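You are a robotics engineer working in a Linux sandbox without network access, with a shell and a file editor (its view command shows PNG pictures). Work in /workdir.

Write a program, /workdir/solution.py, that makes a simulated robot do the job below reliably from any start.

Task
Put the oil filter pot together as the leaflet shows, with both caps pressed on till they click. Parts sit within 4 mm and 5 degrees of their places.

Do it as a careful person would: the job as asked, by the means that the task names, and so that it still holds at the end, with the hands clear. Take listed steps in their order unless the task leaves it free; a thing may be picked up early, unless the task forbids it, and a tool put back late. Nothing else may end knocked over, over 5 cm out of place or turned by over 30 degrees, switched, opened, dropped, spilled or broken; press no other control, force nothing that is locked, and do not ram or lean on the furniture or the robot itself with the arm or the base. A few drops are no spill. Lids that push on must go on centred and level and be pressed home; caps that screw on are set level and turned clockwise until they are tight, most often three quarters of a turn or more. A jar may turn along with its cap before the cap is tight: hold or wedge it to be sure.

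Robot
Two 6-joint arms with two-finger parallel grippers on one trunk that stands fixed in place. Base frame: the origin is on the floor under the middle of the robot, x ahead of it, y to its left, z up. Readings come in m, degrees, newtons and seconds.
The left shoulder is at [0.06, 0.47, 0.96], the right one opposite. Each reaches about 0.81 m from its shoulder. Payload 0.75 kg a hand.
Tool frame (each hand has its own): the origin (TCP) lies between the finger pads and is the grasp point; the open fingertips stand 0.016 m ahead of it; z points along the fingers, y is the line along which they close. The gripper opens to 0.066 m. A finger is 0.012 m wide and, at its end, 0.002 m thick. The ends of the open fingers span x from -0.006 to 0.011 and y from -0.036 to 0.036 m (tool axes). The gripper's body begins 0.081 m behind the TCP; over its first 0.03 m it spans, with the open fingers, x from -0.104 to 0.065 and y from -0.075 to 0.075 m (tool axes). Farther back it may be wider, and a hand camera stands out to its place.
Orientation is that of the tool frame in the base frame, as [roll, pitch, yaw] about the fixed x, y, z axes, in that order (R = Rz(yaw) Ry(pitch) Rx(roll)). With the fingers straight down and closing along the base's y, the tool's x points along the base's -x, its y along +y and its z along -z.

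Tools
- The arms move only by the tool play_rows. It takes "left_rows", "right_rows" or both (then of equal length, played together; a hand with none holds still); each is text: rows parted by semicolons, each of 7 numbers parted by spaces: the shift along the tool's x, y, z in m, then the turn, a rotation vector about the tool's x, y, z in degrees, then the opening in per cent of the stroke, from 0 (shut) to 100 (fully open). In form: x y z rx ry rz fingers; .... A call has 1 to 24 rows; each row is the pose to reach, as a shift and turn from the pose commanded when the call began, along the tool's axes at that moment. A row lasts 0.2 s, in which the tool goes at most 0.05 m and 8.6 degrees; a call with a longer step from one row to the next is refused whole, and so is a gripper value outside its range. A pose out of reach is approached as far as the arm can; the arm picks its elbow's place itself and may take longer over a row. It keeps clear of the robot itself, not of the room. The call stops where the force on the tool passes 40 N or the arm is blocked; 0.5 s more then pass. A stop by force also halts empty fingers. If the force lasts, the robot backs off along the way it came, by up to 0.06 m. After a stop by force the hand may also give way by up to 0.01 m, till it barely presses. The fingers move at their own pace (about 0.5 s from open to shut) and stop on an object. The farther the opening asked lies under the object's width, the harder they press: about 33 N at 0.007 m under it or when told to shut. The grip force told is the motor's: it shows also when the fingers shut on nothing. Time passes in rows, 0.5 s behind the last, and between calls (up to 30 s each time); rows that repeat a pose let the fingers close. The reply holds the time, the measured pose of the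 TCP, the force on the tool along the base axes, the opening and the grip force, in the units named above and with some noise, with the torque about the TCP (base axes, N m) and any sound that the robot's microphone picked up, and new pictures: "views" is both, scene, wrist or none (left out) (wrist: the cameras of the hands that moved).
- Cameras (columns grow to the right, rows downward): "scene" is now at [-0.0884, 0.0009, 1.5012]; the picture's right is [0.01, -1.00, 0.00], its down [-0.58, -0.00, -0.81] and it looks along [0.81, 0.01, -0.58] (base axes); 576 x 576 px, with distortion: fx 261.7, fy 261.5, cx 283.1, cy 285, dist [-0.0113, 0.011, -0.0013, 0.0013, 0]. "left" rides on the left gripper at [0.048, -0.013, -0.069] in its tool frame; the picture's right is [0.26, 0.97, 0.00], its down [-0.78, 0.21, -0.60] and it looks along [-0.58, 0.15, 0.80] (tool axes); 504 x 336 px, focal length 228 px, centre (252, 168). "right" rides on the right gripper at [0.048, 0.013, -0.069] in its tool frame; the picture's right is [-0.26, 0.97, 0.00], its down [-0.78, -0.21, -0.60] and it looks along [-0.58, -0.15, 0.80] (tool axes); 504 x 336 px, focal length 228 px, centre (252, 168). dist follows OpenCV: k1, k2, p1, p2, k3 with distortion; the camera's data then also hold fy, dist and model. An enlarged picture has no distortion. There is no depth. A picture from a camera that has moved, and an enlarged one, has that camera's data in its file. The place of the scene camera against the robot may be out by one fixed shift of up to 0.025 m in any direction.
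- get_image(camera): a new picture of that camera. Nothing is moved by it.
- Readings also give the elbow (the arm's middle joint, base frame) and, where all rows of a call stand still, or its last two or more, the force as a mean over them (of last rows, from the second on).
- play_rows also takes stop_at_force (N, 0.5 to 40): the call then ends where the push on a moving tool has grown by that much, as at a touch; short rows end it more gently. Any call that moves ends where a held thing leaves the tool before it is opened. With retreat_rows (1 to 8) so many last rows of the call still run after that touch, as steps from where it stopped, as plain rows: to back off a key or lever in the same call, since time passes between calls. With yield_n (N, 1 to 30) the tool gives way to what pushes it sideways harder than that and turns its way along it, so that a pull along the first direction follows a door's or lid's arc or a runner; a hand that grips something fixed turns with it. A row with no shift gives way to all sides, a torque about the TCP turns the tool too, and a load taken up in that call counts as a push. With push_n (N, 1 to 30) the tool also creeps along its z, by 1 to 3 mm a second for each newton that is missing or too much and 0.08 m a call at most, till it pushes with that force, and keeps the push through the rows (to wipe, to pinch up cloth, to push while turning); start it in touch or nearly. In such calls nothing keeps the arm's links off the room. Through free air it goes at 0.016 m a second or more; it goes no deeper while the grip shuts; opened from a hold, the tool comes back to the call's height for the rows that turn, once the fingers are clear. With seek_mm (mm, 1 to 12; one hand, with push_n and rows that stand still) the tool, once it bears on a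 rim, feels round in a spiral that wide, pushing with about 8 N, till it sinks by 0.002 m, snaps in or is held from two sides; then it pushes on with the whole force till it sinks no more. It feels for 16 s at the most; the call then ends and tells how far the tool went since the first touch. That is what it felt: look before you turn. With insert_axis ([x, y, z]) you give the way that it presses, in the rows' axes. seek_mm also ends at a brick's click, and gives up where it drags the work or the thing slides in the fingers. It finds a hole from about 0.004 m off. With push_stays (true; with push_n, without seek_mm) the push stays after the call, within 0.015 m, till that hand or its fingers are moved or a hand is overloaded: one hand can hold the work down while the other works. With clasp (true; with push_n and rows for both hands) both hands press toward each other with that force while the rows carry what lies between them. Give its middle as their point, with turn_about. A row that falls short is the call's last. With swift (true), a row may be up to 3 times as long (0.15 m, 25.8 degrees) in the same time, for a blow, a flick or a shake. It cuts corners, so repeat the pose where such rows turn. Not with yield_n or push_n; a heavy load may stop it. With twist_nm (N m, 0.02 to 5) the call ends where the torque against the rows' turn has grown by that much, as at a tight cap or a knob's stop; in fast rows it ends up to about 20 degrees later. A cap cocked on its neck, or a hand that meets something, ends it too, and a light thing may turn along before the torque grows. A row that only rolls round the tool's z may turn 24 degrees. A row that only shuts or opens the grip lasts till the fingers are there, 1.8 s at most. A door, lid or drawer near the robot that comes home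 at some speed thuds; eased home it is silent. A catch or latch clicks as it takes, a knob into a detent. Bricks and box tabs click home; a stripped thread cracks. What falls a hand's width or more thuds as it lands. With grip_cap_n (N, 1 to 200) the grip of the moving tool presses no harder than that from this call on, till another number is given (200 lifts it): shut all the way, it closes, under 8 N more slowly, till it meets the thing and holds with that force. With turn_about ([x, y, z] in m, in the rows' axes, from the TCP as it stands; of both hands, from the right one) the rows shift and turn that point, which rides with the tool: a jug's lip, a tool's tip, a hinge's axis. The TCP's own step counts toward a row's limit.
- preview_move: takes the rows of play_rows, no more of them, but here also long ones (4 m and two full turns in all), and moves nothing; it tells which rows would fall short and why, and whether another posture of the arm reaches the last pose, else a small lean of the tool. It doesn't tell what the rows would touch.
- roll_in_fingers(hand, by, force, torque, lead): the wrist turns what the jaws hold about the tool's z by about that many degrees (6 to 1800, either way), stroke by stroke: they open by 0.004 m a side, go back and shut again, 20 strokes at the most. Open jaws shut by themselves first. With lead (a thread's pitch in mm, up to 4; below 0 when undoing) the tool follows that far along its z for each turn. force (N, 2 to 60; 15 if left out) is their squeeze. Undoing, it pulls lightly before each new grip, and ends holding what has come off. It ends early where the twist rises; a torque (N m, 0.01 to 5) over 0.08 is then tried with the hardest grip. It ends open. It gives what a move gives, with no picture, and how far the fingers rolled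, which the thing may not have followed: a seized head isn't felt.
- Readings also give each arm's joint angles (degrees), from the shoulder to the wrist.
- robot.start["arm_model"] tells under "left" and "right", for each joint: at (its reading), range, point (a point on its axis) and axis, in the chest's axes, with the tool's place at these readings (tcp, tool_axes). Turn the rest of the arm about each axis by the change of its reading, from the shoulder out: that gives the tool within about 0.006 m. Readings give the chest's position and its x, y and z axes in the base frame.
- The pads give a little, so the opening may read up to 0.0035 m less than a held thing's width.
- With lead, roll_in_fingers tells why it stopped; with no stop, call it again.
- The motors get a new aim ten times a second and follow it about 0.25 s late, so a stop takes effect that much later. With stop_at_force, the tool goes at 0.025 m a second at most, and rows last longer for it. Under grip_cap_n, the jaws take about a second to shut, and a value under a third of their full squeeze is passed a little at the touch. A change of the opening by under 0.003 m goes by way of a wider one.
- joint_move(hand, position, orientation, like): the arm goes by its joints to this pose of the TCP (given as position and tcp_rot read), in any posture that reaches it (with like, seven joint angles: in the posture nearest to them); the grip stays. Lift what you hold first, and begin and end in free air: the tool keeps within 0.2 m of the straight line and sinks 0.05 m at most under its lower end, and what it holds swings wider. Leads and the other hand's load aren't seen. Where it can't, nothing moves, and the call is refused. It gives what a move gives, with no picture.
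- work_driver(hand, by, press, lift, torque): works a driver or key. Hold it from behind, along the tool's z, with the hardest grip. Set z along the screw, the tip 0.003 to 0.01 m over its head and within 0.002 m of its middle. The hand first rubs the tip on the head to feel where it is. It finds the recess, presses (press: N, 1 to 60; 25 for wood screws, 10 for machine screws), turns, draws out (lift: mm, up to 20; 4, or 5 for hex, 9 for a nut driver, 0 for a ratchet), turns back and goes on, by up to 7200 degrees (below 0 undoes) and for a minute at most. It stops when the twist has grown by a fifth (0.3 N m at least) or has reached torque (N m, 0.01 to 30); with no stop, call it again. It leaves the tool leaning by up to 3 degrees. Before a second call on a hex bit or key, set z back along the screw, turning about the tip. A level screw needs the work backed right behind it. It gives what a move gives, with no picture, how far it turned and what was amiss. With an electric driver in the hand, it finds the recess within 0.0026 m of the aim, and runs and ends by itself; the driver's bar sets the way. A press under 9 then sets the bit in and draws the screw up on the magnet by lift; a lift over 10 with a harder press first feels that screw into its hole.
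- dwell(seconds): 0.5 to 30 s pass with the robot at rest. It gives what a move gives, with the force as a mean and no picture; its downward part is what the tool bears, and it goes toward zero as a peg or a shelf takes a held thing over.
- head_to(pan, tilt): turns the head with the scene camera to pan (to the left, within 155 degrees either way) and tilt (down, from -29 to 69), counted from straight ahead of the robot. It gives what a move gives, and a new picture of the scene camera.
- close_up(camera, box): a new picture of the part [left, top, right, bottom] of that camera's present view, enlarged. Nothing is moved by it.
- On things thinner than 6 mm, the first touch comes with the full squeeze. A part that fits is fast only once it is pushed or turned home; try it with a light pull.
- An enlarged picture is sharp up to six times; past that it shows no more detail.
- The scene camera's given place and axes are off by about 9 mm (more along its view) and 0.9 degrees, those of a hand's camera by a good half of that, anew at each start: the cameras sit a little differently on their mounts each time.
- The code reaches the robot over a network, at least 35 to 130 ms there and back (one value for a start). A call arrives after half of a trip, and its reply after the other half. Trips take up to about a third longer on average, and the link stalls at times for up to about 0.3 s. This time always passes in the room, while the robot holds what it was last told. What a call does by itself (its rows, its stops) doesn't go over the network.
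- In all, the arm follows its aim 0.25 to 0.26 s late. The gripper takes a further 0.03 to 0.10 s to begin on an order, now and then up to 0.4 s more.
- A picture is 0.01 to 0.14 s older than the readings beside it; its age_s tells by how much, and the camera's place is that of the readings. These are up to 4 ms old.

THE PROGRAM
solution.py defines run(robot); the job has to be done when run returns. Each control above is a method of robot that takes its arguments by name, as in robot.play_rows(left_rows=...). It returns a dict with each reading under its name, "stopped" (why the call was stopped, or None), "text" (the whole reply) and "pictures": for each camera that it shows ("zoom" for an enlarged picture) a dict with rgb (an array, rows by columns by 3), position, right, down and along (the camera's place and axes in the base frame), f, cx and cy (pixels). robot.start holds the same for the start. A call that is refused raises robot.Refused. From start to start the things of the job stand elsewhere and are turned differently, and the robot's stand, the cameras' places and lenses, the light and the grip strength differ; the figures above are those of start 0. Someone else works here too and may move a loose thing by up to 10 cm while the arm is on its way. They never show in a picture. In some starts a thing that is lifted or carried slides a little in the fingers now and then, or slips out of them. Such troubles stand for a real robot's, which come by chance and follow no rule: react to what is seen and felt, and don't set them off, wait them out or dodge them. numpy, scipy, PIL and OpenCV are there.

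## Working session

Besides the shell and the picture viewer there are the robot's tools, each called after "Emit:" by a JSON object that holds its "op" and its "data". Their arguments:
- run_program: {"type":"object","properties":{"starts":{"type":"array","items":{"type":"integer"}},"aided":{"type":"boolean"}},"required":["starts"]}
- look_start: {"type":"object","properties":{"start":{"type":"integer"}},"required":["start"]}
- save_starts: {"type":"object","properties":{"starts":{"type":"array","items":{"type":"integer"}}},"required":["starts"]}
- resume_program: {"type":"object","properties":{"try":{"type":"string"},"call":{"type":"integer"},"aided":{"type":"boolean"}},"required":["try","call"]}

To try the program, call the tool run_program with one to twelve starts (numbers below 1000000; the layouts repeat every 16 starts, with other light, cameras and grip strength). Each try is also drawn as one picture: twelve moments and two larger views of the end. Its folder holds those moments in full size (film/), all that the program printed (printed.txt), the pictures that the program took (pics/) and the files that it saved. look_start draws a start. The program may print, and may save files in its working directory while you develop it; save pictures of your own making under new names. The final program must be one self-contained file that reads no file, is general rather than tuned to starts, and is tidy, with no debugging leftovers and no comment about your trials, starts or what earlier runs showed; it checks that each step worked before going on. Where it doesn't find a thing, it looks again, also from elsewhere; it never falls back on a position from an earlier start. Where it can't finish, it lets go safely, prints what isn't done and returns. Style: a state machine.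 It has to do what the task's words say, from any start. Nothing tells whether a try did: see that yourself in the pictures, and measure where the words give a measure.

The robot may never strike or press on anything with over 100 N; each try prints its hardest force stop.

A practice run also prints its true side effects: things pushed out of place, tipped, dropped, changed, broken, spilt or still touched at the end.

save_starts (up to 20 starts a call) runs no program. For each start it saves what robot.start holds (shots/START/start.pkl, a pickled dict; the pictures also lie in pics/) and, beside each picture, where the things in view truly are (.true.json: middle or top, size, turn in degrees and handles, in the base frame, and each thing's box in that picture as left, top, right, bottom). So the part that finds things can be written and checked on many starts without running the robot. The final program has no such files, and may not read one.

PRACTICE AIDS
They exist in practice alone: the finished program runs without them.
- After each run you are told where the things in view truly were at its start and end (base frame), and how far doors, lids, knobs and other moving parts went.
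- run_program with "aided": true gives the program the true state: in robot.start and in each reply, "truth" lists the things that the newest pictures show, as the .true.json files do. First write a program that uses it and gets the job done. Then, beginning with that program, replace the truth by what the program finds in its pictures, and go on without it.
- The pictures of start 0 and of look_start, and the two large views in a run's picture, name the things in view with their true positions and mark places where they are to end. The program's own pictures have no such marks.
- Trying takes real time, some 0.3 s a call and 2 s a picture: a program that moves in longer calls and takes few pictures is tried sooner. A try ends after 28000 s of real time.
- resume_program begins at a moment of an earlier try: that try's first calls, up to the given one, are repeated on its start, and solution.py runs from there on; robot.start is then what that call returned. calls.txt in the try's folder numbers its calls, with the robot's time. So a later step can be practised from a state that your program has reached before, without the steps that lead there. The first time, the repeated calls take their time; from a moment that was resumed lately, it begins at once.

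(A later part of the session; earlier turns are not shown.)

```bash
cd /workdir; cat src/10_geometry.py src/20_shapes.py src/25_leaflet.py
```

```text
from collections import Counter
from copy import copy
from dataclasses import dataclass
from enum import Enum, auto
from functools import lru_cache, reduce
from itertools import product

import cv2
import numpy as np
from scipy.optimize import least_squares
from scipy.spatial.transform import Rotation

MM = 0.001
UP = np.array([0.0, 0.0, 1.0])
COUNTER_Z, BOARD_Z = 0.914, 0.926


# ---------------------------------------------------------------- geometry

def unit(v):
    return v / np.linalg.norm(v, axis=-1, keepdims=True)


def turn(vector):
    """Rotation matrix of a rotation vector in degrees."""
    return Rotation.from_rotvec(np.array(vector, float), degrees=True).as_matrix()


def turn_vector(matrix):
    return Rotation.from_matrix(matrix).as_rotvec(degrees=True)


def about_z(angle):
    c, s = np.cos(np.radians(angle)), np.sin(np.radians(angle))
    return np.array([[c, -s, 0], [s, c, 0], [0, 0, 1]])


def about_y(angle):
    c, s = np.cos(np.radians(angle)), np.sin(np.radians(angle))
    return np.array([[c, 0, s], [0, 1, 0], [-s, 0, c]])


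def turn_onto(a, b):
    """The smallest rotation that takes direction a to direction b."""
    axis = np.cross(a, b)
    sine = np.linalg.norm(axis)
    return turn(axis / sine * np.degrees(np.arctan2(sine, a @ b))) if sine > 1e-9 else np.eye(3)


def angle_between(a, b):
    return np.degrees(np.arctan2(np.linalg.norm(np.cross(a, b)), a @ b))


def bearing(v):
    return np.degrees(np.arctan2(v[1], v[0]))


def heading(angle):
    return about_z(angle)[:, 0]


def wrap(angle):
    return (angle + 180) % 360 - 180


def frame(position=(0, 0, 0), rotation=None):
    pose = np.eye(4)
    pose[:3, 3] = position
    if rotation is not None:
        pose[:3, :3] = rotation
    return pose


def inverse(pose):
    return frame(-pose[:3, :3].T @ pose[:3, 3], pose[:3, :3].T)


def apply(pose, points):
    return np.asarray(points) @ pose[:3, :3].T + pose[:3, 3]


def apply_each(poses, points):
    return points @ poses[:, :3, :3].transpose(0, 2, 1) + poses[:, None, :3, 3]


def into(pose, points):
    """Many points in a pose's frame, quickly and in single precision."""
    back = inverse(pose).astype(np.float32)
    return (back[:3, :3] @ points.T + back[:3, 3:]).T


def shifted(poses, shift):
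    poses = np.array(poses)
    poses[..., :3, 3] += shift
    return poses


def raised(pose, height):
    return shifted(pose, UP * height)


def blend(a, b, share):
    """The pose that lies the given share of the way from a to b."""
    rotation = turn(share * turn_vector(b[:3, :3] @ a[:3, :3].T)) @ a[:3, :3]
    return frame(a[:3, 3] + share * (b[:3, 3] - a[:3, 3]), rotation)


def separation(a, b):
    """Distance and angle between two poses."""
    return np.linalg.norm(a[:3, 3] - b[:3, 3]), np.linalg.norm(turn_vector(a[:3, :3] @ b[:3, :3].T))


def span(limit, step):
    count = int(round(limit / step))
    return np.arange(-count, count + 1) * step


def lattice(*axes):
    return np.stack(np.meshgrid(*axes, indexing='ij'), -1).reshape(-1, len(axes))


def sample_line(a, b, count):
    """Points along a line, with its direction at each."""
    a, b = np.asarray(a, float), np.asarray(b, float)
    return a + (np.arange(count)[:, None] + 0.5) / count * (b - a), np.tile(unit(b - a), (count, 1))


def join(pieces):
    return tuple(np.concatenate(column) for column in zip(*pieces))


def circle(radius, height, count):
    angles = np.linspace(0, 2 * np.pi, count, endpoint=False)
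    return np.column_stack([radius * np.cos(angles), radius * np.sin(angles), np.full(count, height)])


def box_distance(points, box):
    """At least how far points lie outside a box, which is given by its bounds along each axis."""
    return reduce(np.maximum, [np.abs(points[..., k] - float(a + b) / 2) - float(b - a) / 2 for k, (a, b) in enumerate(box)])


def level_distance(a, b):
    return np.linalg.norm(a[:2, 3] - b[:2, 3])


def tilt_of(pose):
    return angle_between(pose[:3, 2], UP)


# ---------------------------------------------------------------- shapes of the parts and of the hands

# Distances beyond this one all count the same.
FAR = 0.04


class Body:
    """A solid that lies within a ball round its middle. Points are given in its own frame."""

    middle, ball = np.zeros(3), 0.0

    def distance(self, points):
        raise NotImplementedError

    def blocks(self, points, eyes, slack, step=1.2 * MM):
        """Which points the body hides from an eye, or each from its own."""
        lengths = np.linalg.norm(eyes - points, axis=1)
        rays, to_middle = (eyes - points) / lengths[:, None], self.middle - points
        nearest = (to_middle * rays).sum(1)
        near = ((to_middle ** 2).sum(1) - nearest ** 2 < self.ball ** 2) & (nearest > -self.ball)
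        steps = np.clip(nearest[near, None] + span(self.ball, step), 0, lengths[near, None])
        blocked = np.zeros(len(points), bool)
        blocked[near] = (self.distance(points[near, None] + steps[..., None] * rays[near, None]) < slack).any(1)
        return blocked


class Shape(Body):
    """A turned body, given in mm from the middle of its foot.

    profile is its section as (radius, height), rims are its circular edges, walls its upright cylinder faces as
    (radius, bottom, top), tubes what sticks out of it in its x-z plane as (from, to, radius), and ripple
    the depth of the flutes round it.
    """

    CELL, BORDER = 0.5 * MM, 0.06

    def __init__(self, profile, rims, walls=(), tubes=(), ripple=0):
        profile, self.ripple = np.array(profile) * MM, ripple * MM
        self.radius, self.height = profile.max(0)
        self.foot_radius = profile[profile[:, 1] == 0, 0].max()
        self.rims = np.array(rims) * MM
        self.tubes = [(np.array(a) * MM, np.array(b) * MM, r * MM) for a, b, r in tubes]
        self.sides = [(UP * low * MM, UP * high * MM, r * MM) for r, low, high in walls] + self.tubes
        self.extent = max([self.radius] + [np.hypot(*b[:2]) + r for _, b, r in self.tubes])
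        self.middle, self.ball = UP * self.height / 2, np.hypot(self.extent, self.height / 2)
        self.skin = np.vstack([circle(r, z, int(r / 0.002) + 6) for r, z in profile if r > 0.7 * self.radius]
                              + [sample_line(a, b, 6)[0] for a, b, _ in self.tubes])
        cells = (np.array([self.height + 2 * self.BORDER, self.radius + self.BORDER]) / self.CELL).astype(int)
        solid = np.zeros(cells, np.uint8)
        cv2.fillPoly(solid, [np.rint((profile + [0, self.BORDER]) / self.CELL).astype(np.int32)], 1)
        outside, inside = (cv2.distanceTransform(m, cv2.DIST_L2, 5) for m in (1 - solid, solid))
        self.depths = (outside - np.maximum(inside - 1, 0)) * self.CELL

    def distance(self, points):
        """Signed distance from the surface."""
        (rows, columns), x, y, z = self.depths.shape, points[..., 0], points[..., 1], points[..., 2]
        row = np.clip((z + self.BORDER) / self.CELL + 0.5, 0, rows - 1).astype(np.int32)
        column = np.minimum(np.sqrt(x * x + y * y) / self.CELL + 0.5, columns - 1).astype(np.int32)
        distance = self.depths.take(row * columns + column)
        if self.tubes:
            near = (np.abs(y) < FAR) & (np.abs(x) < self.extent + FAR) & (z < self.height + FAR)
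            x, y, z, least = x[near], y[near], z[near], distance[near]
            for (x0, _, z0), (x1, _, z1), radius in ((a.tolist(), b.tolist(), r) for a, b, r in self.tubes):
                share = np.clip(((x - x0) * (x1 - x0) + (z - z0) * (z1 - z0)) / ((x1 - x0) ** 2 + (z1 - z0) ** 2), 0, 1)
                away = np.sqrt((x - x0 - share * (x1 - x0)) ** 2 + y * y + (z - z0 - share * (z1 - z0)) ** 2)
                least = np.minimum(least, away - radius)
            distance[near] = least
        return distance

    def edges(self, eye, spacing):
        """Points on the rims and on the outlines of the round faces as seen from an eye, with their directions."""
        pieces = []
        for radius, height in self.rims:
            angles = np.linspace(0, 2 * np.pi, int(np.clip(2 * np.pi * radius / spacing, 12, 100)), endpoint=False)
            c, s = np.cos(angles), np.sin(angles)
            pieces.append((np.column_stack([radius * c, radius * s, height + 0 * c]), np.column_stack([-s, c, 0 * c])))
        points, tangents = join(pieces + side_lines(self.sides, eye, spacing))
        free = ~self.blocks(points, eye, -0.4 * MM)
        return points[free], tangents[free]


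def side_lines(cylinders, eye, spacing):
    """Points and directions along the straight outlines of cylinders, as seen from an eye."""
    pieces = [(np.zeros((0, 3)), np.zeros((0, 3)))]
    for a, b, radius in cylinders:
        axis = unit(b - a)
        toward = eye - a - (eye - a) @ axis * axis
        cosine = radius / np.linalg.norm(toward)
        count = int(min(np.linalg.norm(np.cross(b - a, unit(eye - a))) / spacing, 15))
        for side in (1, -1) if cosine < 0.9 and count else ():
            out = radius * (cosine * unit(toward) + side * np.sqrt(1 - cosine ** 2) * np.cross(axis, unit(toward)))
            pieces.append(sample_line(a + out, b + out, count))
    return pieces


def ring(height, ripple=0):
    radius = 27 - ripple / 2
    return Shape([(7.5, 0), (27, 0), (27, height), (7.5, height)], [(radius, height), (radius, 0), (7.5, height)],
                 [(radius, 0, height)], ripple=ripple)


def cap(radius, height):
    return Shape([(0, 0), (radius, 0), (radius, height), (0, height)], [(radius - 0.2, height - 0.2), (radius, 0)],
                 [(radius, 0, height)])


SPOUT_OUT, SPOUT_TOP = 105.5, 117
POT_BODY = ([(0, 0), (62, 0), (65.5, 3), (65.5, 124.5), (62.2, 124.5), (62.2, 3), (0, 3)],
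            [(62.8, 124.5), (66.5, 123), (65, 2.5)], [(65.5, 6, 118)])
SHAPES = {
    'pot': Shape(*POT_BODY, [((66, 0, 22), (SPOUT_OUT, 0, 55), 7), ((SPOUT_OUT, 0, 55), (SPOUT_OUT, 0, SPOUT_TOP - 6), 7),
                             ((-66, 0, 30), (-104, 0, 35), 6.6), ((-108.5, 0, 40), (-108.5, 0, 93), 6.6),
                             ((-66, 0, 101), (-102, 0, 101), 6.6)]),
    'bowl': Shape([(0, 0), (53, 0), (60.5, 34), (60.5, 69), (69, 69), (69, 72), (58.1, 72), (58.1, 34), (51, 4), (6, 4),
                   (6, 46), (4, 52.3), (0, 52.3)], [(69, 72), (58.1, 72), (51, 4), (4, 52.3), (53, 0)], [(6, 8, 42)]),
    'support disc': ring(9),
    'felt ring': ring(10),
    'cartridge': ring(18, 0.85),
    'clamp cap': cap(17, 14),
    'strainer': Shape([(0, 0), (53, 0), (56.5, 13.5), (69, 13.5), (69, 16.5), (53.8, 16.5), (51, 2), (6.7, 2), (6.7, 30),
                       (0, 30)], [(69, 16.5), (53.8, 16.5), (10.9, 2)], [(6.7, 5, 27)]),
    'lid': Shape([(0, 0), (52, 0), (52, 7.1), (69, 7.1), (69, 10.2), (53.8, 10.2), (32.7, 28.5), (8, 28.5), (8, 38),
                  (14.7, 38), (14.7, 51), (0, 51)], [(69, 10.2), (53.8, 10.2), (14.3, 49.5)], [(14.7, 39, 49)]),
    'spout cap': cap(11.5, 18),
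    'spout': Shape([(0, 0), (7, 0), (7, SPOUT_TOP - 3), (5.75, SPOUT_TOP), (0, SPOUT_TOP)],
                   [(5.75, SPOUT_TOP), (4.52, SPOUT_TOP)], [(6.9, 85, SPOUT_TOP - 4)], ripple=0.2),
}
# The shapes without what depends on their turn.
BODIES = {**SHAPES, 'pot': Shape(*POT_BODY)}

# A finger's sections in the tool frame: z, least and most x, and how far its two faces lie outside the opening.
FINGER = np.array([(16, -2, 8, 0, 2.5), (-20, -14, 15.5, 3, 16), (-36, -19, 19, 4, 24), (-46, -25, 27, 6, 27),
                   (-56, -28, 26, 7, 27), (-81, -20, 12, 8, 28)]) * MM
# The boxes of the hand's body: rail, camera, housing and wrist.
HAND_BOXES = np.array([[(-30, 35), (-75, 75), (-112, -81)], [(36, 65), (-27, 27), (-88, -58)],
                       [(-104, -45), (-25, 25), (-145, -81)], [(-40, 40), (-40, 40), (-230, -112)]]) * MM
FOREARM_SHAPE = cap(42, 300)
PINCH_X, TIP_Z = 2.8 * MM, 16 * MM


class HandShape(Body):
    """A hand with its fingers some way apart. skin holds points on its surface, and padding their margins."""

    middle, ball = np.array([0, 0, -0.1]), 0.145

    def __init__(self, gap):
        self.gap = gap
        depths = np.arange(TIP_Z, FINGER[-1, 0], -0.005)
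        x0, x1, t0, t1 = self.section(depths)
        fingers = np.vstack([np.column_stack([x, side * (gap / 2 + t), depths]) for side in (1, -1)
                             for x, t in ((x0, t0), (x0, t1), (x1, t0), (x1, t1), ((x0 + x1) / 2, t1))])
        grids = [lattice(*[np.linspace(a, b, int((b - a) / 0.018) + 2) for a, b in box]) for box in HAND_BOXES]
        body = np.vstack([grid[box_distance(grid, box) > -1e-6] for grid, box in zip(grids, HAND_BOXES)])
        self.skin, self.padding = np.vstack([fingers, body]), np.r_[np.zeros(len(fingers)), np.full(len(body), 4 * MM)]

    @staticmethod
    def section(depths):
        return [np.interp(-depths, -FINGER[:, 0], column) for column in FINGER.T[1:]]

    def distance(self, points):
        x, out, z = points[..., 0], np.abs(points[..., 1]) - self.gap / 2, points[..., 2]
        x0, x1, t0, t1 = self.section(z)
        fingers = reduce(np.maximum, [x0 - x, x - x1, t0 - out, out - t1, z - TIP_Z, FINGER[-1, 0] - z])
        return reduce(np.minimum, [fingers] + [box_distance(points, box) for box in HAND_BOXES])


@lru_cache(maxsize=None)
def hand_shape(millimetres):
    return HandShape(millimetres * MM)


def finger_pieces(gap):
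    """The fingers as convex bodies, each given by its corners."""
    pieces = []
    for side in (1, -1):
        sections = [lattice((x0, x1), side * (gap / 2 + np.array([t0, t1])), [z]) for z, x0, x1, t0, t1 in FINGER]
        pieces += [np.vstack(pair) for pair in zip(sections, sections[1:])]
    return pieces


def finger_outline(gap):
    """The straight edges by which the hand's camera sees the fingertips."""
    pieces = []
    for side in (1, -1):
        near, far, inner, corner, outer = np.array(
            [(7.7, 0, 16), (-2, 0, 16), (-14.8, 3.6, -20), (7.7, 2.3, 16), (15.3, 17.6, -20)]) * MM + [0, gap / 2, 0]
        flip = np.array([1, side, 1])
        pieces += [sample_line(a * flip, b * flip, n) for a, b, n in ((near, far, 8), (far, inner, 20), (corner, outer, 20))]
    return join(pieces)


# ---------------------------------------------------------------- the leaflet: what goes where, in which order

@dataclass(frozen=True)
class Seat:
    """The part that takes another, and how much play that one has on it. Heights are those of its foot above the pot's
    foot, in mm: when it is home, when it first could touch, and the highest from which it may slide home by itself."""
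    host: str
    play: float
    home: float
    entry: float
    release: float = None
    out: float = 0


SEATS = {
    'bowl': Seat('pot', 8, 55.5, 124.5),
    'support disc': Seat('bowl', 3.5, 59.5, 107.8, 100),
    'felt ring': Seat('bowl', 3.5, 68.5, 107.8, 100),
    'cartridge': Seat('bowl', 3.5, 78.5, 107.8, 100),
    'clamp cap': Seat('bowl', 3.2, 97, 107.8),
    'strainer': Seat('bowl', 5, 114, 127.5),
    'lid': Seat('strainer', 1.8, 123.4, 130.5),
    'spout cap': Seat('spout', 2, 102, SPOUT_TOP, out=SPOUT_OUT),
}
LARGE = ('pot', 'bowl', 'strainer', 'lid')
SMALL = ('support disc', 'felt ring', 'cartridge', 'clamp cap', 'spout cap')
CAPS = ('clamp cap', 'spout cap')
# How far above its entry a part is brought in, in mm.
HEADROOM = 20


def home_height(name):
    return SEATS[name].home if name in SEATS else 0


def seat_pose(pot, name, height=None):
    return pot @ frame(np.array([SEATS[name].out, 0, SEATS[name].home if height is None else height]) * MM)
```

```bash
cd /workdir; cat src/30_vision.py src/40_arm.py src/45_hand.py
```

```text
# ---------------------------------------------------------------- pictures

def camera_pose(picture):
    u, _, vt = np.linalg.svd(np.column_stack([picture['right'], picture['down'], picture['along']]))
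    return frame(picture['position'], u @ vt)


class Lens:
    """A pinhole camera at some pose, with a mask of what its own fingers hide."""

    def __init__(self, focal, centre, size, pose):
        self.focal, self.centre, self.size, self.pose = focal, np.array(centre), np.array(size), pose
        self.hidden = np.zeros(self.size[::-1], np.uint8)

    @property
    def eye(self):
        return self.pose[:3, 3]

    def local(self, points):
        return (points - self.eye) @ self.pose[:3, :3]

    def project(self, points):
        p = self.local(points)
        return self.centre + self.focal * p[..., :2] / np.maximum(p[..., 2:], 1e-3)

    def pixel_size(self, point):
        return max(self.local(point)[2], 0.03) / self.focal

    def frames(self, pixels, border=3):
        return ((pixels > border) & (pixels < self.size - 1 - border)).all(-1)

    def index(self, pixels):
        pixels = np.clip(np.rint(pixels), 0, self.size - 1).astype(np.int32)
        return pixels[..., 1], pixels[..., 0]

    def shows(self, pixels):
        return self.frames(pixels) & (self.hidden[self.index(pixels)] == 0)

    def hide(self, corners, margin=3):
        """Mask the convex body with these corners."""
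        corners = corners[self.local(corners)[:, 2] > 0.004]
        if len(corners) > 2:
            hull = cv2.convexHull(np.clip(self.project(corners), -20000, 20000).astype(np.int32))
            cv2.fillConvexPoly(self.hidden, hull, 1)
            cv2.polylines(self.hidden, [hull], True, 1, 2 * margin + 1)


class View(Lens):
    """A hand's picture, with its colour gradients."""

    BINS = 12

    def __init__(self, picture, pose, hand, joints):
        self.rgb, self.hand, self.joints = picture['rgb'], hand, joints
        super().__init__(picture['f'], (picture['cx'] - 0.5, picture['cy'] - 0.5), self.rgb.shape[1::-1], pose)
        tone = cv2.GaussianBlur(np.sqrt(self.rgb.astype(np.float32) / 255 + 0.02), (0, 0), 1.1)
        self.gx = cv2.Sobel(tone, cv2.CV_32F, 1, 0, scale=1 / 8)
        self.gy = cv2.Sobel(tone, cv2.CV_32F, 0, 1, scale=1 / 8)
        self.grain = max(0.002, float(np.percentile(np.sqrt((self.gx ** 2 + self.gy ** 2).sum(2))[::3, ::3], 35)))
        self.bystanders = []
        self._maps = {}

    @property
    def tool(self):
        return self.pose @ inverse(self.hand.mount)

    def coarse(self, point, pixel):
        """The view with no finer pixels than this at a point."""
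        share = self.pixel_size(point) / max(pixel, 1e-9)
        if share > 0.9:
            return self
        rgb = cv2.resize(self.rgb, None, fx=share, fy=share, interpolation=cv2.INTER_AREA)
        cx, cy = (self.centre + 0.5) * share
        view = View(dict(rgb=rgb, f=self.focal * share, cx=cx, cy=cy), self.pose, self.hand, self.joints)
        view.hidden = cv2.resize(self.hidden, rgb.shape[1::-1], interpolation=cv2.INTER_NEAREST)
        view.bystanders = self.bystanders
        return view

    def normals(self, points, tangents):
        pixels = self.project(points)
        along = unit(self.project(points + 1e-4 * tangents) - pixels + 1e-12)
        return pixels, np.stack([along[..., 1], -along[..., 0]], -1)

    def colours(self, points):
        pixels = self.project(points)
        return self.rgb[self.index(pixels[self.shows(pixels)])].astype(float)

    def strength(self, slope):
        """How surely a gradient of this size is an edge, from 0 to 1."""
        excess = np.maximum(slope - 2 * self.grain, 0)
        return excess / (excess + 2 * self.grain)

    def edge_maps(self, slack):
        """For each direction, a map of the edges that lie within some pixels."""
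        if slack not in self._maps:
            xx, yy, xy = (self.gx ** 2).sum(2), (self.gy ** 2).sum(2), (self.gx * self.gy).sum(2)
            direction, slope = 0.5 * np.arctan2(2 * xy, xx - yy), np.sqrt(xx + yy)
            u, v = np.meshgrid(*(np.arange(n, dtype=np.float32) for n in self.size))
            du, dv = np.cos(direction), np.sin(direction)
            crest = np.ones(slope.shape, bool)
            for side in (1, -1):
                crest &= slope >= cv2.remap(slope, u + side * du, v + side * dv, cv2.INTER_LINEAR)
            sure = self.strength(slope) * crest * (self.hidden == 0)
            sure[:2] = sure[-2:] = sure[:, :2] = sure[:, -2:] = 0
            maps = []
            for k in range(self.BINS):
                agree = np.clip((np.cos(2 * (direction - k * np.pi / self.BINS)) - 0.7) / 0.2, 0, 1)
                near = cv2.dilate((sure * agree).astype(np.float32), np.ones((2 * slack + 1,) * 2, np.uint8))
                near = cv2.GaussianBlur(near, (0, 0), 0.4 + 0.4 * slack)
                maps.append(near - 0.7 * cv2.blur(near, (8 * slack + 9,) * 2))
            self._maps[slack] = np.stack(maps)
        return self._maps[slack]

    def edge_scores(self, points, tangents, shifts, slack):
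        """How well an outline lies on edges after each of the shifts."""
        maps = self.edge_maps(slack)
        normals = self.normals(points + shifts.mean(0), tangents)[1]
        bins = np.rint(np.arctan2(normals[:, 1], normals[:, 0]) / np.pi * self.BINS).astype(int) % self.BINS
        offsets = (bins * maps[0].size).astype(np.int32)
        points, scores = self.local(points).astype(np.float32), []
        for chunk in np.array_split((shifts @ self.pose[:3, :3]).astype(np.float32), len(shifts) // 500 + 1):
            scale = np.float32(self.focal) / np.maximum(points[:, 2] + chunk[:, 2:], np.float32(1e-3))
            u, v = (np.clip((points[:, k] + chunk[:, k, None]) * scale + np.float32(self.centre[k] + 0.5),
                            0, float(self.size[k] - 1)).astype(np.int32) for k in (0, 1))
            scores.append(maps.take(offsets + v * int(self.size[0]) + u).mean(1))
        return np.concatenate(scores)

    def nearest_edges(self, pixels, normals, reach):
        """Offset along each normal to the likeliest edge, and how sure that edge is."""
        steps = span(reach, 0.5)
        grid = (pixels[:, None] + steps[:, None] * normals[:, None]).astype(np.float32)
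        gx, gy = (cv2.remap(g, grid[..., 0], grid[..., 1], cv2.INTER_CUBIC) for g in (self.gx, self.gy))
        nx, ny = normals[:, None, :1], normals[:, None, 1:]
        across = np.linalg.norm(gx * nx + gy * ny, axis=2)
        along = np.linalg.norm(gy * nx - gx * ny, axis=2)[:, 1:-1]
        before, middle, after = across[:, :-2], across[:, 1:-1], across[:, 2:]
        sure = self.strength(middle) * ((middle > before) & (middle >= after) & (middle > 2 * along))
        best = (np.arange(len(pixels)), (sure * np.exp(-2 * (steps[1:-1] / reach) ** 2)).argmax(1))
        bend = np.minimum(before[best] - 2 * middle[best] + after[best], -1e-9)
        return steps[1:-1][best[1]] + np.clip(0.25 * (before[best] - after[best]) / bend, -0.25, 0.25), sure[best]


@dataclass
class Fit:
    pose: np.ndarray
    support: float = 0.0
    seen: float = 0.0
    covariance: np.ndarray = None

    @property
    def score(self):
        return self.support * np.sqrt(self.seen)


def fit_outline(view, outline, start, expected, spread, reaches):
    """Move a body until its outline lies on the picture's edges.

    outline(pose) gives the visible edge points and their directions in the body's frame, and the share of the
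    whole outline that they make up. spread is how far the pose may lie from the expected one (m, degrees).
    """
    pose, stiffness = start.copy(), np.diag(1 / np.asarray(spread, float) ** 2)
    for reach in reaches:
        points, tangents, seen = outline(pose)
        if len(points) < 12:
            return Fit(pose)
        pixels, normals = view.normals(apply(pose, points), tangents @ pose[:3, :3].T)
        offsets, sure = view.nearest_edges(pixels, normals, reach)
        targets = pixels + offsets[:, None] * normals
        for _ in range(4):
            world = apply(pose, points)
            local = view.local(world)
            errors = ((view.project(world) - targets) * normals).sum(1)
            slant = -(normals * local[:, :2]).sum(1) / local[:, 2]
            pull = (np.column_stack([normals, slant]) * view.focal / local[:, 2:]) @ view.pose[:3, :3].T
            jacobian = np.hstack([pull, np.radians(np.cross(world - pose[:3, 3], pull))])
            weights = sure / (1 + (errors / max(0.5, reach / 4)) ** 2) * min(1, 60 / len(points)) / 0.5 ** 2
            away = np.r_[pose[:3, 3] - expected[:3, 3], turn_vector(pose[:3, :3] @ expected[:3, :3].T)]
            covariance = np.linalg.inv(jacobian.T @ (weights[:, None] * jacobian) + stiffness)
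            step = -covariance @ (jacobian.T @ (weights * errors) + stiffness @ away)
            pose = frame(pose[:3, 3] + step[:3], turn(step[3:]) @ pose[:3, :3])
    return Fit(pose, float(np.mean(np.minimum(1.6 * sure, 1) * np.exp(-(errors / 1.2) ** 2))), seen, covariance)


def peaks(places, scores, count, apart):
    """The best-scoring places, no two of them close together."""
    chosen, left = [], np.argsort(-scores)[:20000]
    while len(left) and len(chosen) < count:
        chosen.append(left[0])
        left = left[np.linalg.norm(places[left] - places[left[0]], axis=1) > apart]
    return chosen


# ---------------------------------------------------------------- the arms

UPPER_ARM, FOREARM, WRIST_TO_TCP, CRANK = 0.3059, 0.3, 0.1997, 11.31
STROKE = 0.066
DEAD_BAND = np.array([0.08, 0.65, 0.25, 0.05, 0.12, 0.05])
JOINT_LIMITS = np.array([(-172, -100, CRANK + 20, -172, 5, -172), (172, 68, 170, 172, 124, 172)])


def tool_rotation(azimuth, lean):
    """Fingers down, leaning toward the azimuth, with the camera on the opposite side."""
    return about_z(azimuth) @ about_y(180 - lean)


class Trouble(Exception):
    """The job can't go on."""


class Dropped(Exception):
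    """A hand has lost what it held."""


class Link:
    """The robot with its latest readings, the sounds that it has heard, and the gap of each hand that holds a thing."""

    def __init__(self, robot):
        self.robot, self.readings = robot, robot.start
        self.sounds, self.holds = [], {}

    def call(self, control, **arguments):
        try:
            reply = getattr(self.robot, control)(**arguments)
        except self.robot.Refused as refusal:
            raise Trouble(f'the robot refused a call: {refusal}') from refusal
        self.sounds += str(reply.get('heard', '')).split(', ')
        return reply

    def play(self, **arguments):
        self.readings = self.call('play_rows', **arguments)
        if any(self.readings[f'{side}_finger_gap'] < gap / 2 for side, gap in self.holds.items()):
            self.holds.clear()
            raise Dropped
        return self.readings['stopped']

    @property
    def clicked(self):
        """Whether a cap has clicked on, and has not popped off since."""
        return [sound for sound in ['pop', *self.sounds] if sound in ('snap', 'click', 'pop')][-1] != 'pop'


class Arm:
    """One arm. Poses are true ones: the errors of the joint readings and of the camera's mount are allowed for."""

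    def __init__(self, link, side):
        self.link, self.side = link, side
        self.sign = -1 if side == 'left' else 1
        self.shoulder = np.array([0.06, -0.47 * self.sign, 0.96])
        self.given_mount = inverse(self.reading) @ camera_pose(link.readings['pictures'][side])
        self.mount = self.given_mount
        self.errors = np.zeros(9)
        self.slack = np.zeros(6)
        self.opening = STROKE

    # -- kinematics

    def forward(self, joints):
        """The tool's pose at these joint angles."""
        waist = about_z(self.sign * joints[0])
        elbow = self.shoulder + waist @ about_y(joints[1] + CRANK)[:, 2] * UPPER_ARM
        forearm = waist @ about_y(joints[1] + joints[2])
        tool = forearm @ about_z(self.sign * joints[3]) @ about_y(joints[4]) @ about_z(self.sign * joints[5])
        return frame(elbow + forearm[:, 2] * FOREARM + tool[:, 2] * WRIST_TO_TCP, tool)

    def solve(self, poses):
        """Joint angles for tool poses; out of reach, the elbow comes out straight."""
        x, y, z = np.moveaxis(self.wrist(poses) - self.shoulder, -1, 0)
        length = np.minimum(np.sqrt(x * x + y * y + z * z), UPPER_ARM + FOREARM - 1e-6)
        waist, line = np.arctan2(y, x), np.arctan2(np.hypot(x, y), z)
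        upper, fore = (np.arccos(np.clip((a * a + length ** 2 - b * b) / (2 * a * length), -1, 1))
                       for a, b in ((UPPER_ARM, FOREARM), (FOREARM, UPPER_ARM)))
        ahead, side, up = np.moveaxis(poses[..., :3, :3], (-2, -1), (0, 1))
        ahead, side = np.cos(waist) * ahead + np.sin(waist) * side, np.cos(waist) * side - np.sin(waist) * ahead
        c, s = np.cos(line + fore), np.sin(line + fore)
        across, along = c * ahead - s * up, s * ahead + c * up
        angles = np.stack([self.sign * waist, line - upper, upper + fore, self.sign * np.arctan2(side[2], across[2]),
                           np.arccos(np.clip(along[2], -1, 1)), self.sign * np.arctan2(along[1], -along[0])], -1)
        return np.degrees(angles) + [0, -CRANK, CRANK, 0, 0, 0]

    @staticmethod
    def wrist(poses):
        return poses[..., :3, 3] - WRIST_TO_TCP * poses[..., :3, 2]

    def elbow(self, poses):
        waist, shoulder = np.radians(self.solve(poses)[..., :2] * [self.sign, 1] + [0, CRANK]).T
        upper = np.stack([np.sin(shoulder) * np.cos(waist), np.sin(shoulder) * np.sin(waist), np.cos(shoulder)], -1)
        return self.shoulder + UPPER_ARM * upper

    def true_pose(self, joints, errors=None):
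        errors = self.errors if errors is None else errors
        return shifted(self.forward(joints + errors[:6]), errors[6:])

    def joints_for(self, poses):
        """The joint readings at which the tool truly has these poses."""
        return self.solve(shifted(poses, -self.errors[6:])) - self.errors[:6]

    def leeway(self, poses):
        """How many degrees the joints stay inside their limits at these poses; none with the wrist over the shoulder."""
        joints = self.joints_for(poses)
        stretch = joints[..., 2] + min(self.errors[2], 0) - JOINT_LIMITS[0, 2]
        out = np.linalg.norm((self.wrist(poses) - self.shoulder)[..., :2], axis=-1)
        return np.minimum.reduce([(joints - JOINT_LIMITS[0]).min(-1), (JOINT_LIMITS[1] - joints).min(-1), stretch,
                                  (out - 0.08) * 300])

    # -- readings

    @property
    def reading(self):
        angles = np.delete(self.link.readings[f'{self.side}_joint angles'], 2)
        return frame(self.link.readings[f'{self.side}_position'], self.forward(angles)[:3, :3])

    @property
    def joints(self):
        return self.solve(self.reading)

    @property
    def pose(self):
        return self.true_pose(self.joints)

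    @property
    def gap(self):
        return self.link.readings[f'{self.side}_finger_gap']

    @property
    def holding(self):
        return self.side in self.link.holds

    # -- motion. Friction holds a joint still while its command crosses a dead band. slack tells at which side of
    # -- that band each command stands, so that a command that turns round is led across it at once.

    def play(self, steps, **options):
        """Play these poses, given from the commanded one, as rows. Tells why the call was stopped, if it was."""
        rows = [' '.join(f'{n:.5f}' for n in (*step[:3, 3], *turn_vector(step[:3, :3]), 100 * self.opening / STROKE))
                for step in steps]
        return self.link.play(**{f'{self.side}_rows': '; '.join(rows)}, **options)

    def track(self, way, **options):
        """Lead the joints through these readings, one row each."""
        last = self.joints
        commanded = self.forward(last + DEAD_BAND * self.slack)
        for first in range(0, len(way), 24):
            base, steps = inverse(commanded), []
            for joints in way[first:first + 24]:
                moves = np.abs(joints - last) > 0.1
                self.slack, last = np.where(moves, np.sign(joints - last), self.slack), np.where(moves, joints, last)
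                commanded = self.forward(joints + DEAD_BAND * self.slack)
                steps.append(base @ commanded)
            if self.play(steps, **options):
                break
        return self.link.readings['stopped']

    def swing(self, corners):
        """Move the joints evenly from one set of readings to the next."""
        rows, shares = [], np.linspace(0, 1, 40)
        for a, b in zip([self.joints, *corners], corners):
            way = [self.forward(a + share * (b - a)) for share in shares]
            time = np.cumsum([0] + [max(d / 0.033, angle / 6) + 1e-6 for d, angle in map(separation, way, way[1:])])
            rows += [a + share * (b - a) for share in np.interp(np.linspace(0, time[-1], int(time[-1]) + 3), time, shares)]
        return self.track(rows[1:] + rows[-1:])

    def slide(self, goal, speed=0.06, **options):
        """Move the tool along a straight line."""
        start = self.pose
        distance, angle = separation(start, goal)
        count = int(np.ceil(max(distance / (0.2 * speed), angle / 4, 2)))
        rows = [self.joints_for(blend(start, goal, (k + 1) / count)) for k in range(count)]
        return self.track(rows + rows[-1:], **options)

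    def settle(self, goal, within=1.0 * MM, tries=8):
        """Move the tool to a pose near by, and correct it till it is there."""
        for _ in range(tries):
            off = self.pose[:3, 3] - goal[:3, 3]
            if (np.linalg.norm(off * [1, 1, 0.3]) < within and separation(self.pose, goal)[1] < 1.2) or self.slide(goal):
                break

    def nudge(self, point, shift):
        """Shift a point that rides with the tool sideways by the wrist's joints alone, which stick the least."""
        joints, on_tool, steps = self.joints, apply(inverse(self.pose), point), np.eye(6)[3:5]
        effect = np.array([apply(self.true_pose(joints + step), on_tool) - point for step in steps])[:, :2]
        change = np.linalg.solve(effect @ effect.T + (0.7 * MM) ** 2 * np.eye(2), effect @ shift[:2]) @ steps
        return self.track([joints + change / 2] + [joints + change] * 2)

    def push(self, direction, force, seconds):
        """Press in a direction with some force."""
        axis = [float(n) for n in direction @ self.pose[:3, :3]]
        return self.play([np.eye(4)] * int(seconds / 0.2), push_n=force, insert_axis=axis)

    def open(self, opening=STROKE):
        self.link.holds.pop(self.side, None)
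        self.opening = opening
        self.play([np.eye(4)])

    def grip(self, width):
        """Shut the fingers. Tells whether they hold something of about this width."""
        self.opening = 0
        self.play([np.eye(4)])
        if max(width - 5 * MM, width / 4) < self.gap < width + 4 * MM:
            self.link.holds[self.side] = self.gap
        return self.holding


class Hand(Arm):
    """An arm with its camera and gripper."""

    FOCAL, PICTURE = 227.5, np.array([504, 336])

    @property
    def bodies(self):
        pose = self.pose
        elbow = self.elbow(pose)
        return [(hand_shape(round(self.gap / MM)), pose),
                (FOREARM_SHAPE, frame(elbow, turn_onto(UP, unit(self.wrist(pose) - elbow))))]

    def lens(self):
        """What the camera takes in between the open fingers, in the tool frame."""
        lens = Lens(self.FOCAL, self.PICTURE / 2, self.PICTURE, self.mount)
        for piece in finger_pieces(STROKE):
            lens.hide(piece)
        return lens

    def look(self, points=None, margin=12):
        """A picture, enlarged to these points if there are any."""
        half = self.PICTURE / 2
        if points is not None:
            pixels = np.clip(self.lens().project(apply(inverse(self.pose), points)), 0, self.PICTURE)
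            half = half * np.clip(((np.ptp(pixels, axis=0) / 2 + margin) / half).max(), 1 / 6, 1)
        if half[1] > 0.45 * self.PICTURE[1]:
            return self.view_of(self.link.call('get_image', camera=self.side)['pictures'][self.side])
        half = np.ceil(half[1] / 2) * np.array([3, 2])
        middle = np.rint(np.clip((pixels.min(0) + pixels.max(0)) / 2, half, self.PICTURE - half))
        return self.close_up([int(n) for n in (*(middle - half), *(middle + half))])

    def close_up(self, box):
        return self.view_of(self.link.call('close_up', camera=self.side, box=box)['pictures']['zoom'])

    def view_of(self, picture):
        joints = self.solve(camera_pose(picture) @ inverse(self.given_mount))
        view = View(picture, self.true_pose(joints) @ self.mount, self, joints)
        for piece in finger_pieces(self.gap):
            view.hide(apply(view.tool, piece))
        return view

    def find_fingers(self, view, known):
        """Place the camera on the hand by where it sees the open fingertips. Tells whether it saw them."""
        points, tangents = finger_outline(STROKE)
        view.pose, view.hidden[:] = self.mount, 0
        start = np.eye(4)
        if not known:
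            shifts = lattice(span(0.021, 0.0015), span(0.015, 0.0015), span(0.027, 0.0015))
            start = frame(shifts[view.edge_scores(points, tangents, shifts, 2).argmax()])

        def outline(pose):
            shown = view.shows(view.project(apply(pose, points)))
            return points[shown], tangents[shown], shown.mean()

        fit = fit_outline(view, outline, start, np.eye(4), [0.01] * 6, [5, 4, 3, 2, 2])
        if fit.support > 0.6:
            self.mount = inverse(fit.pose) @ self.mount
        return fit.support > 0.6
```

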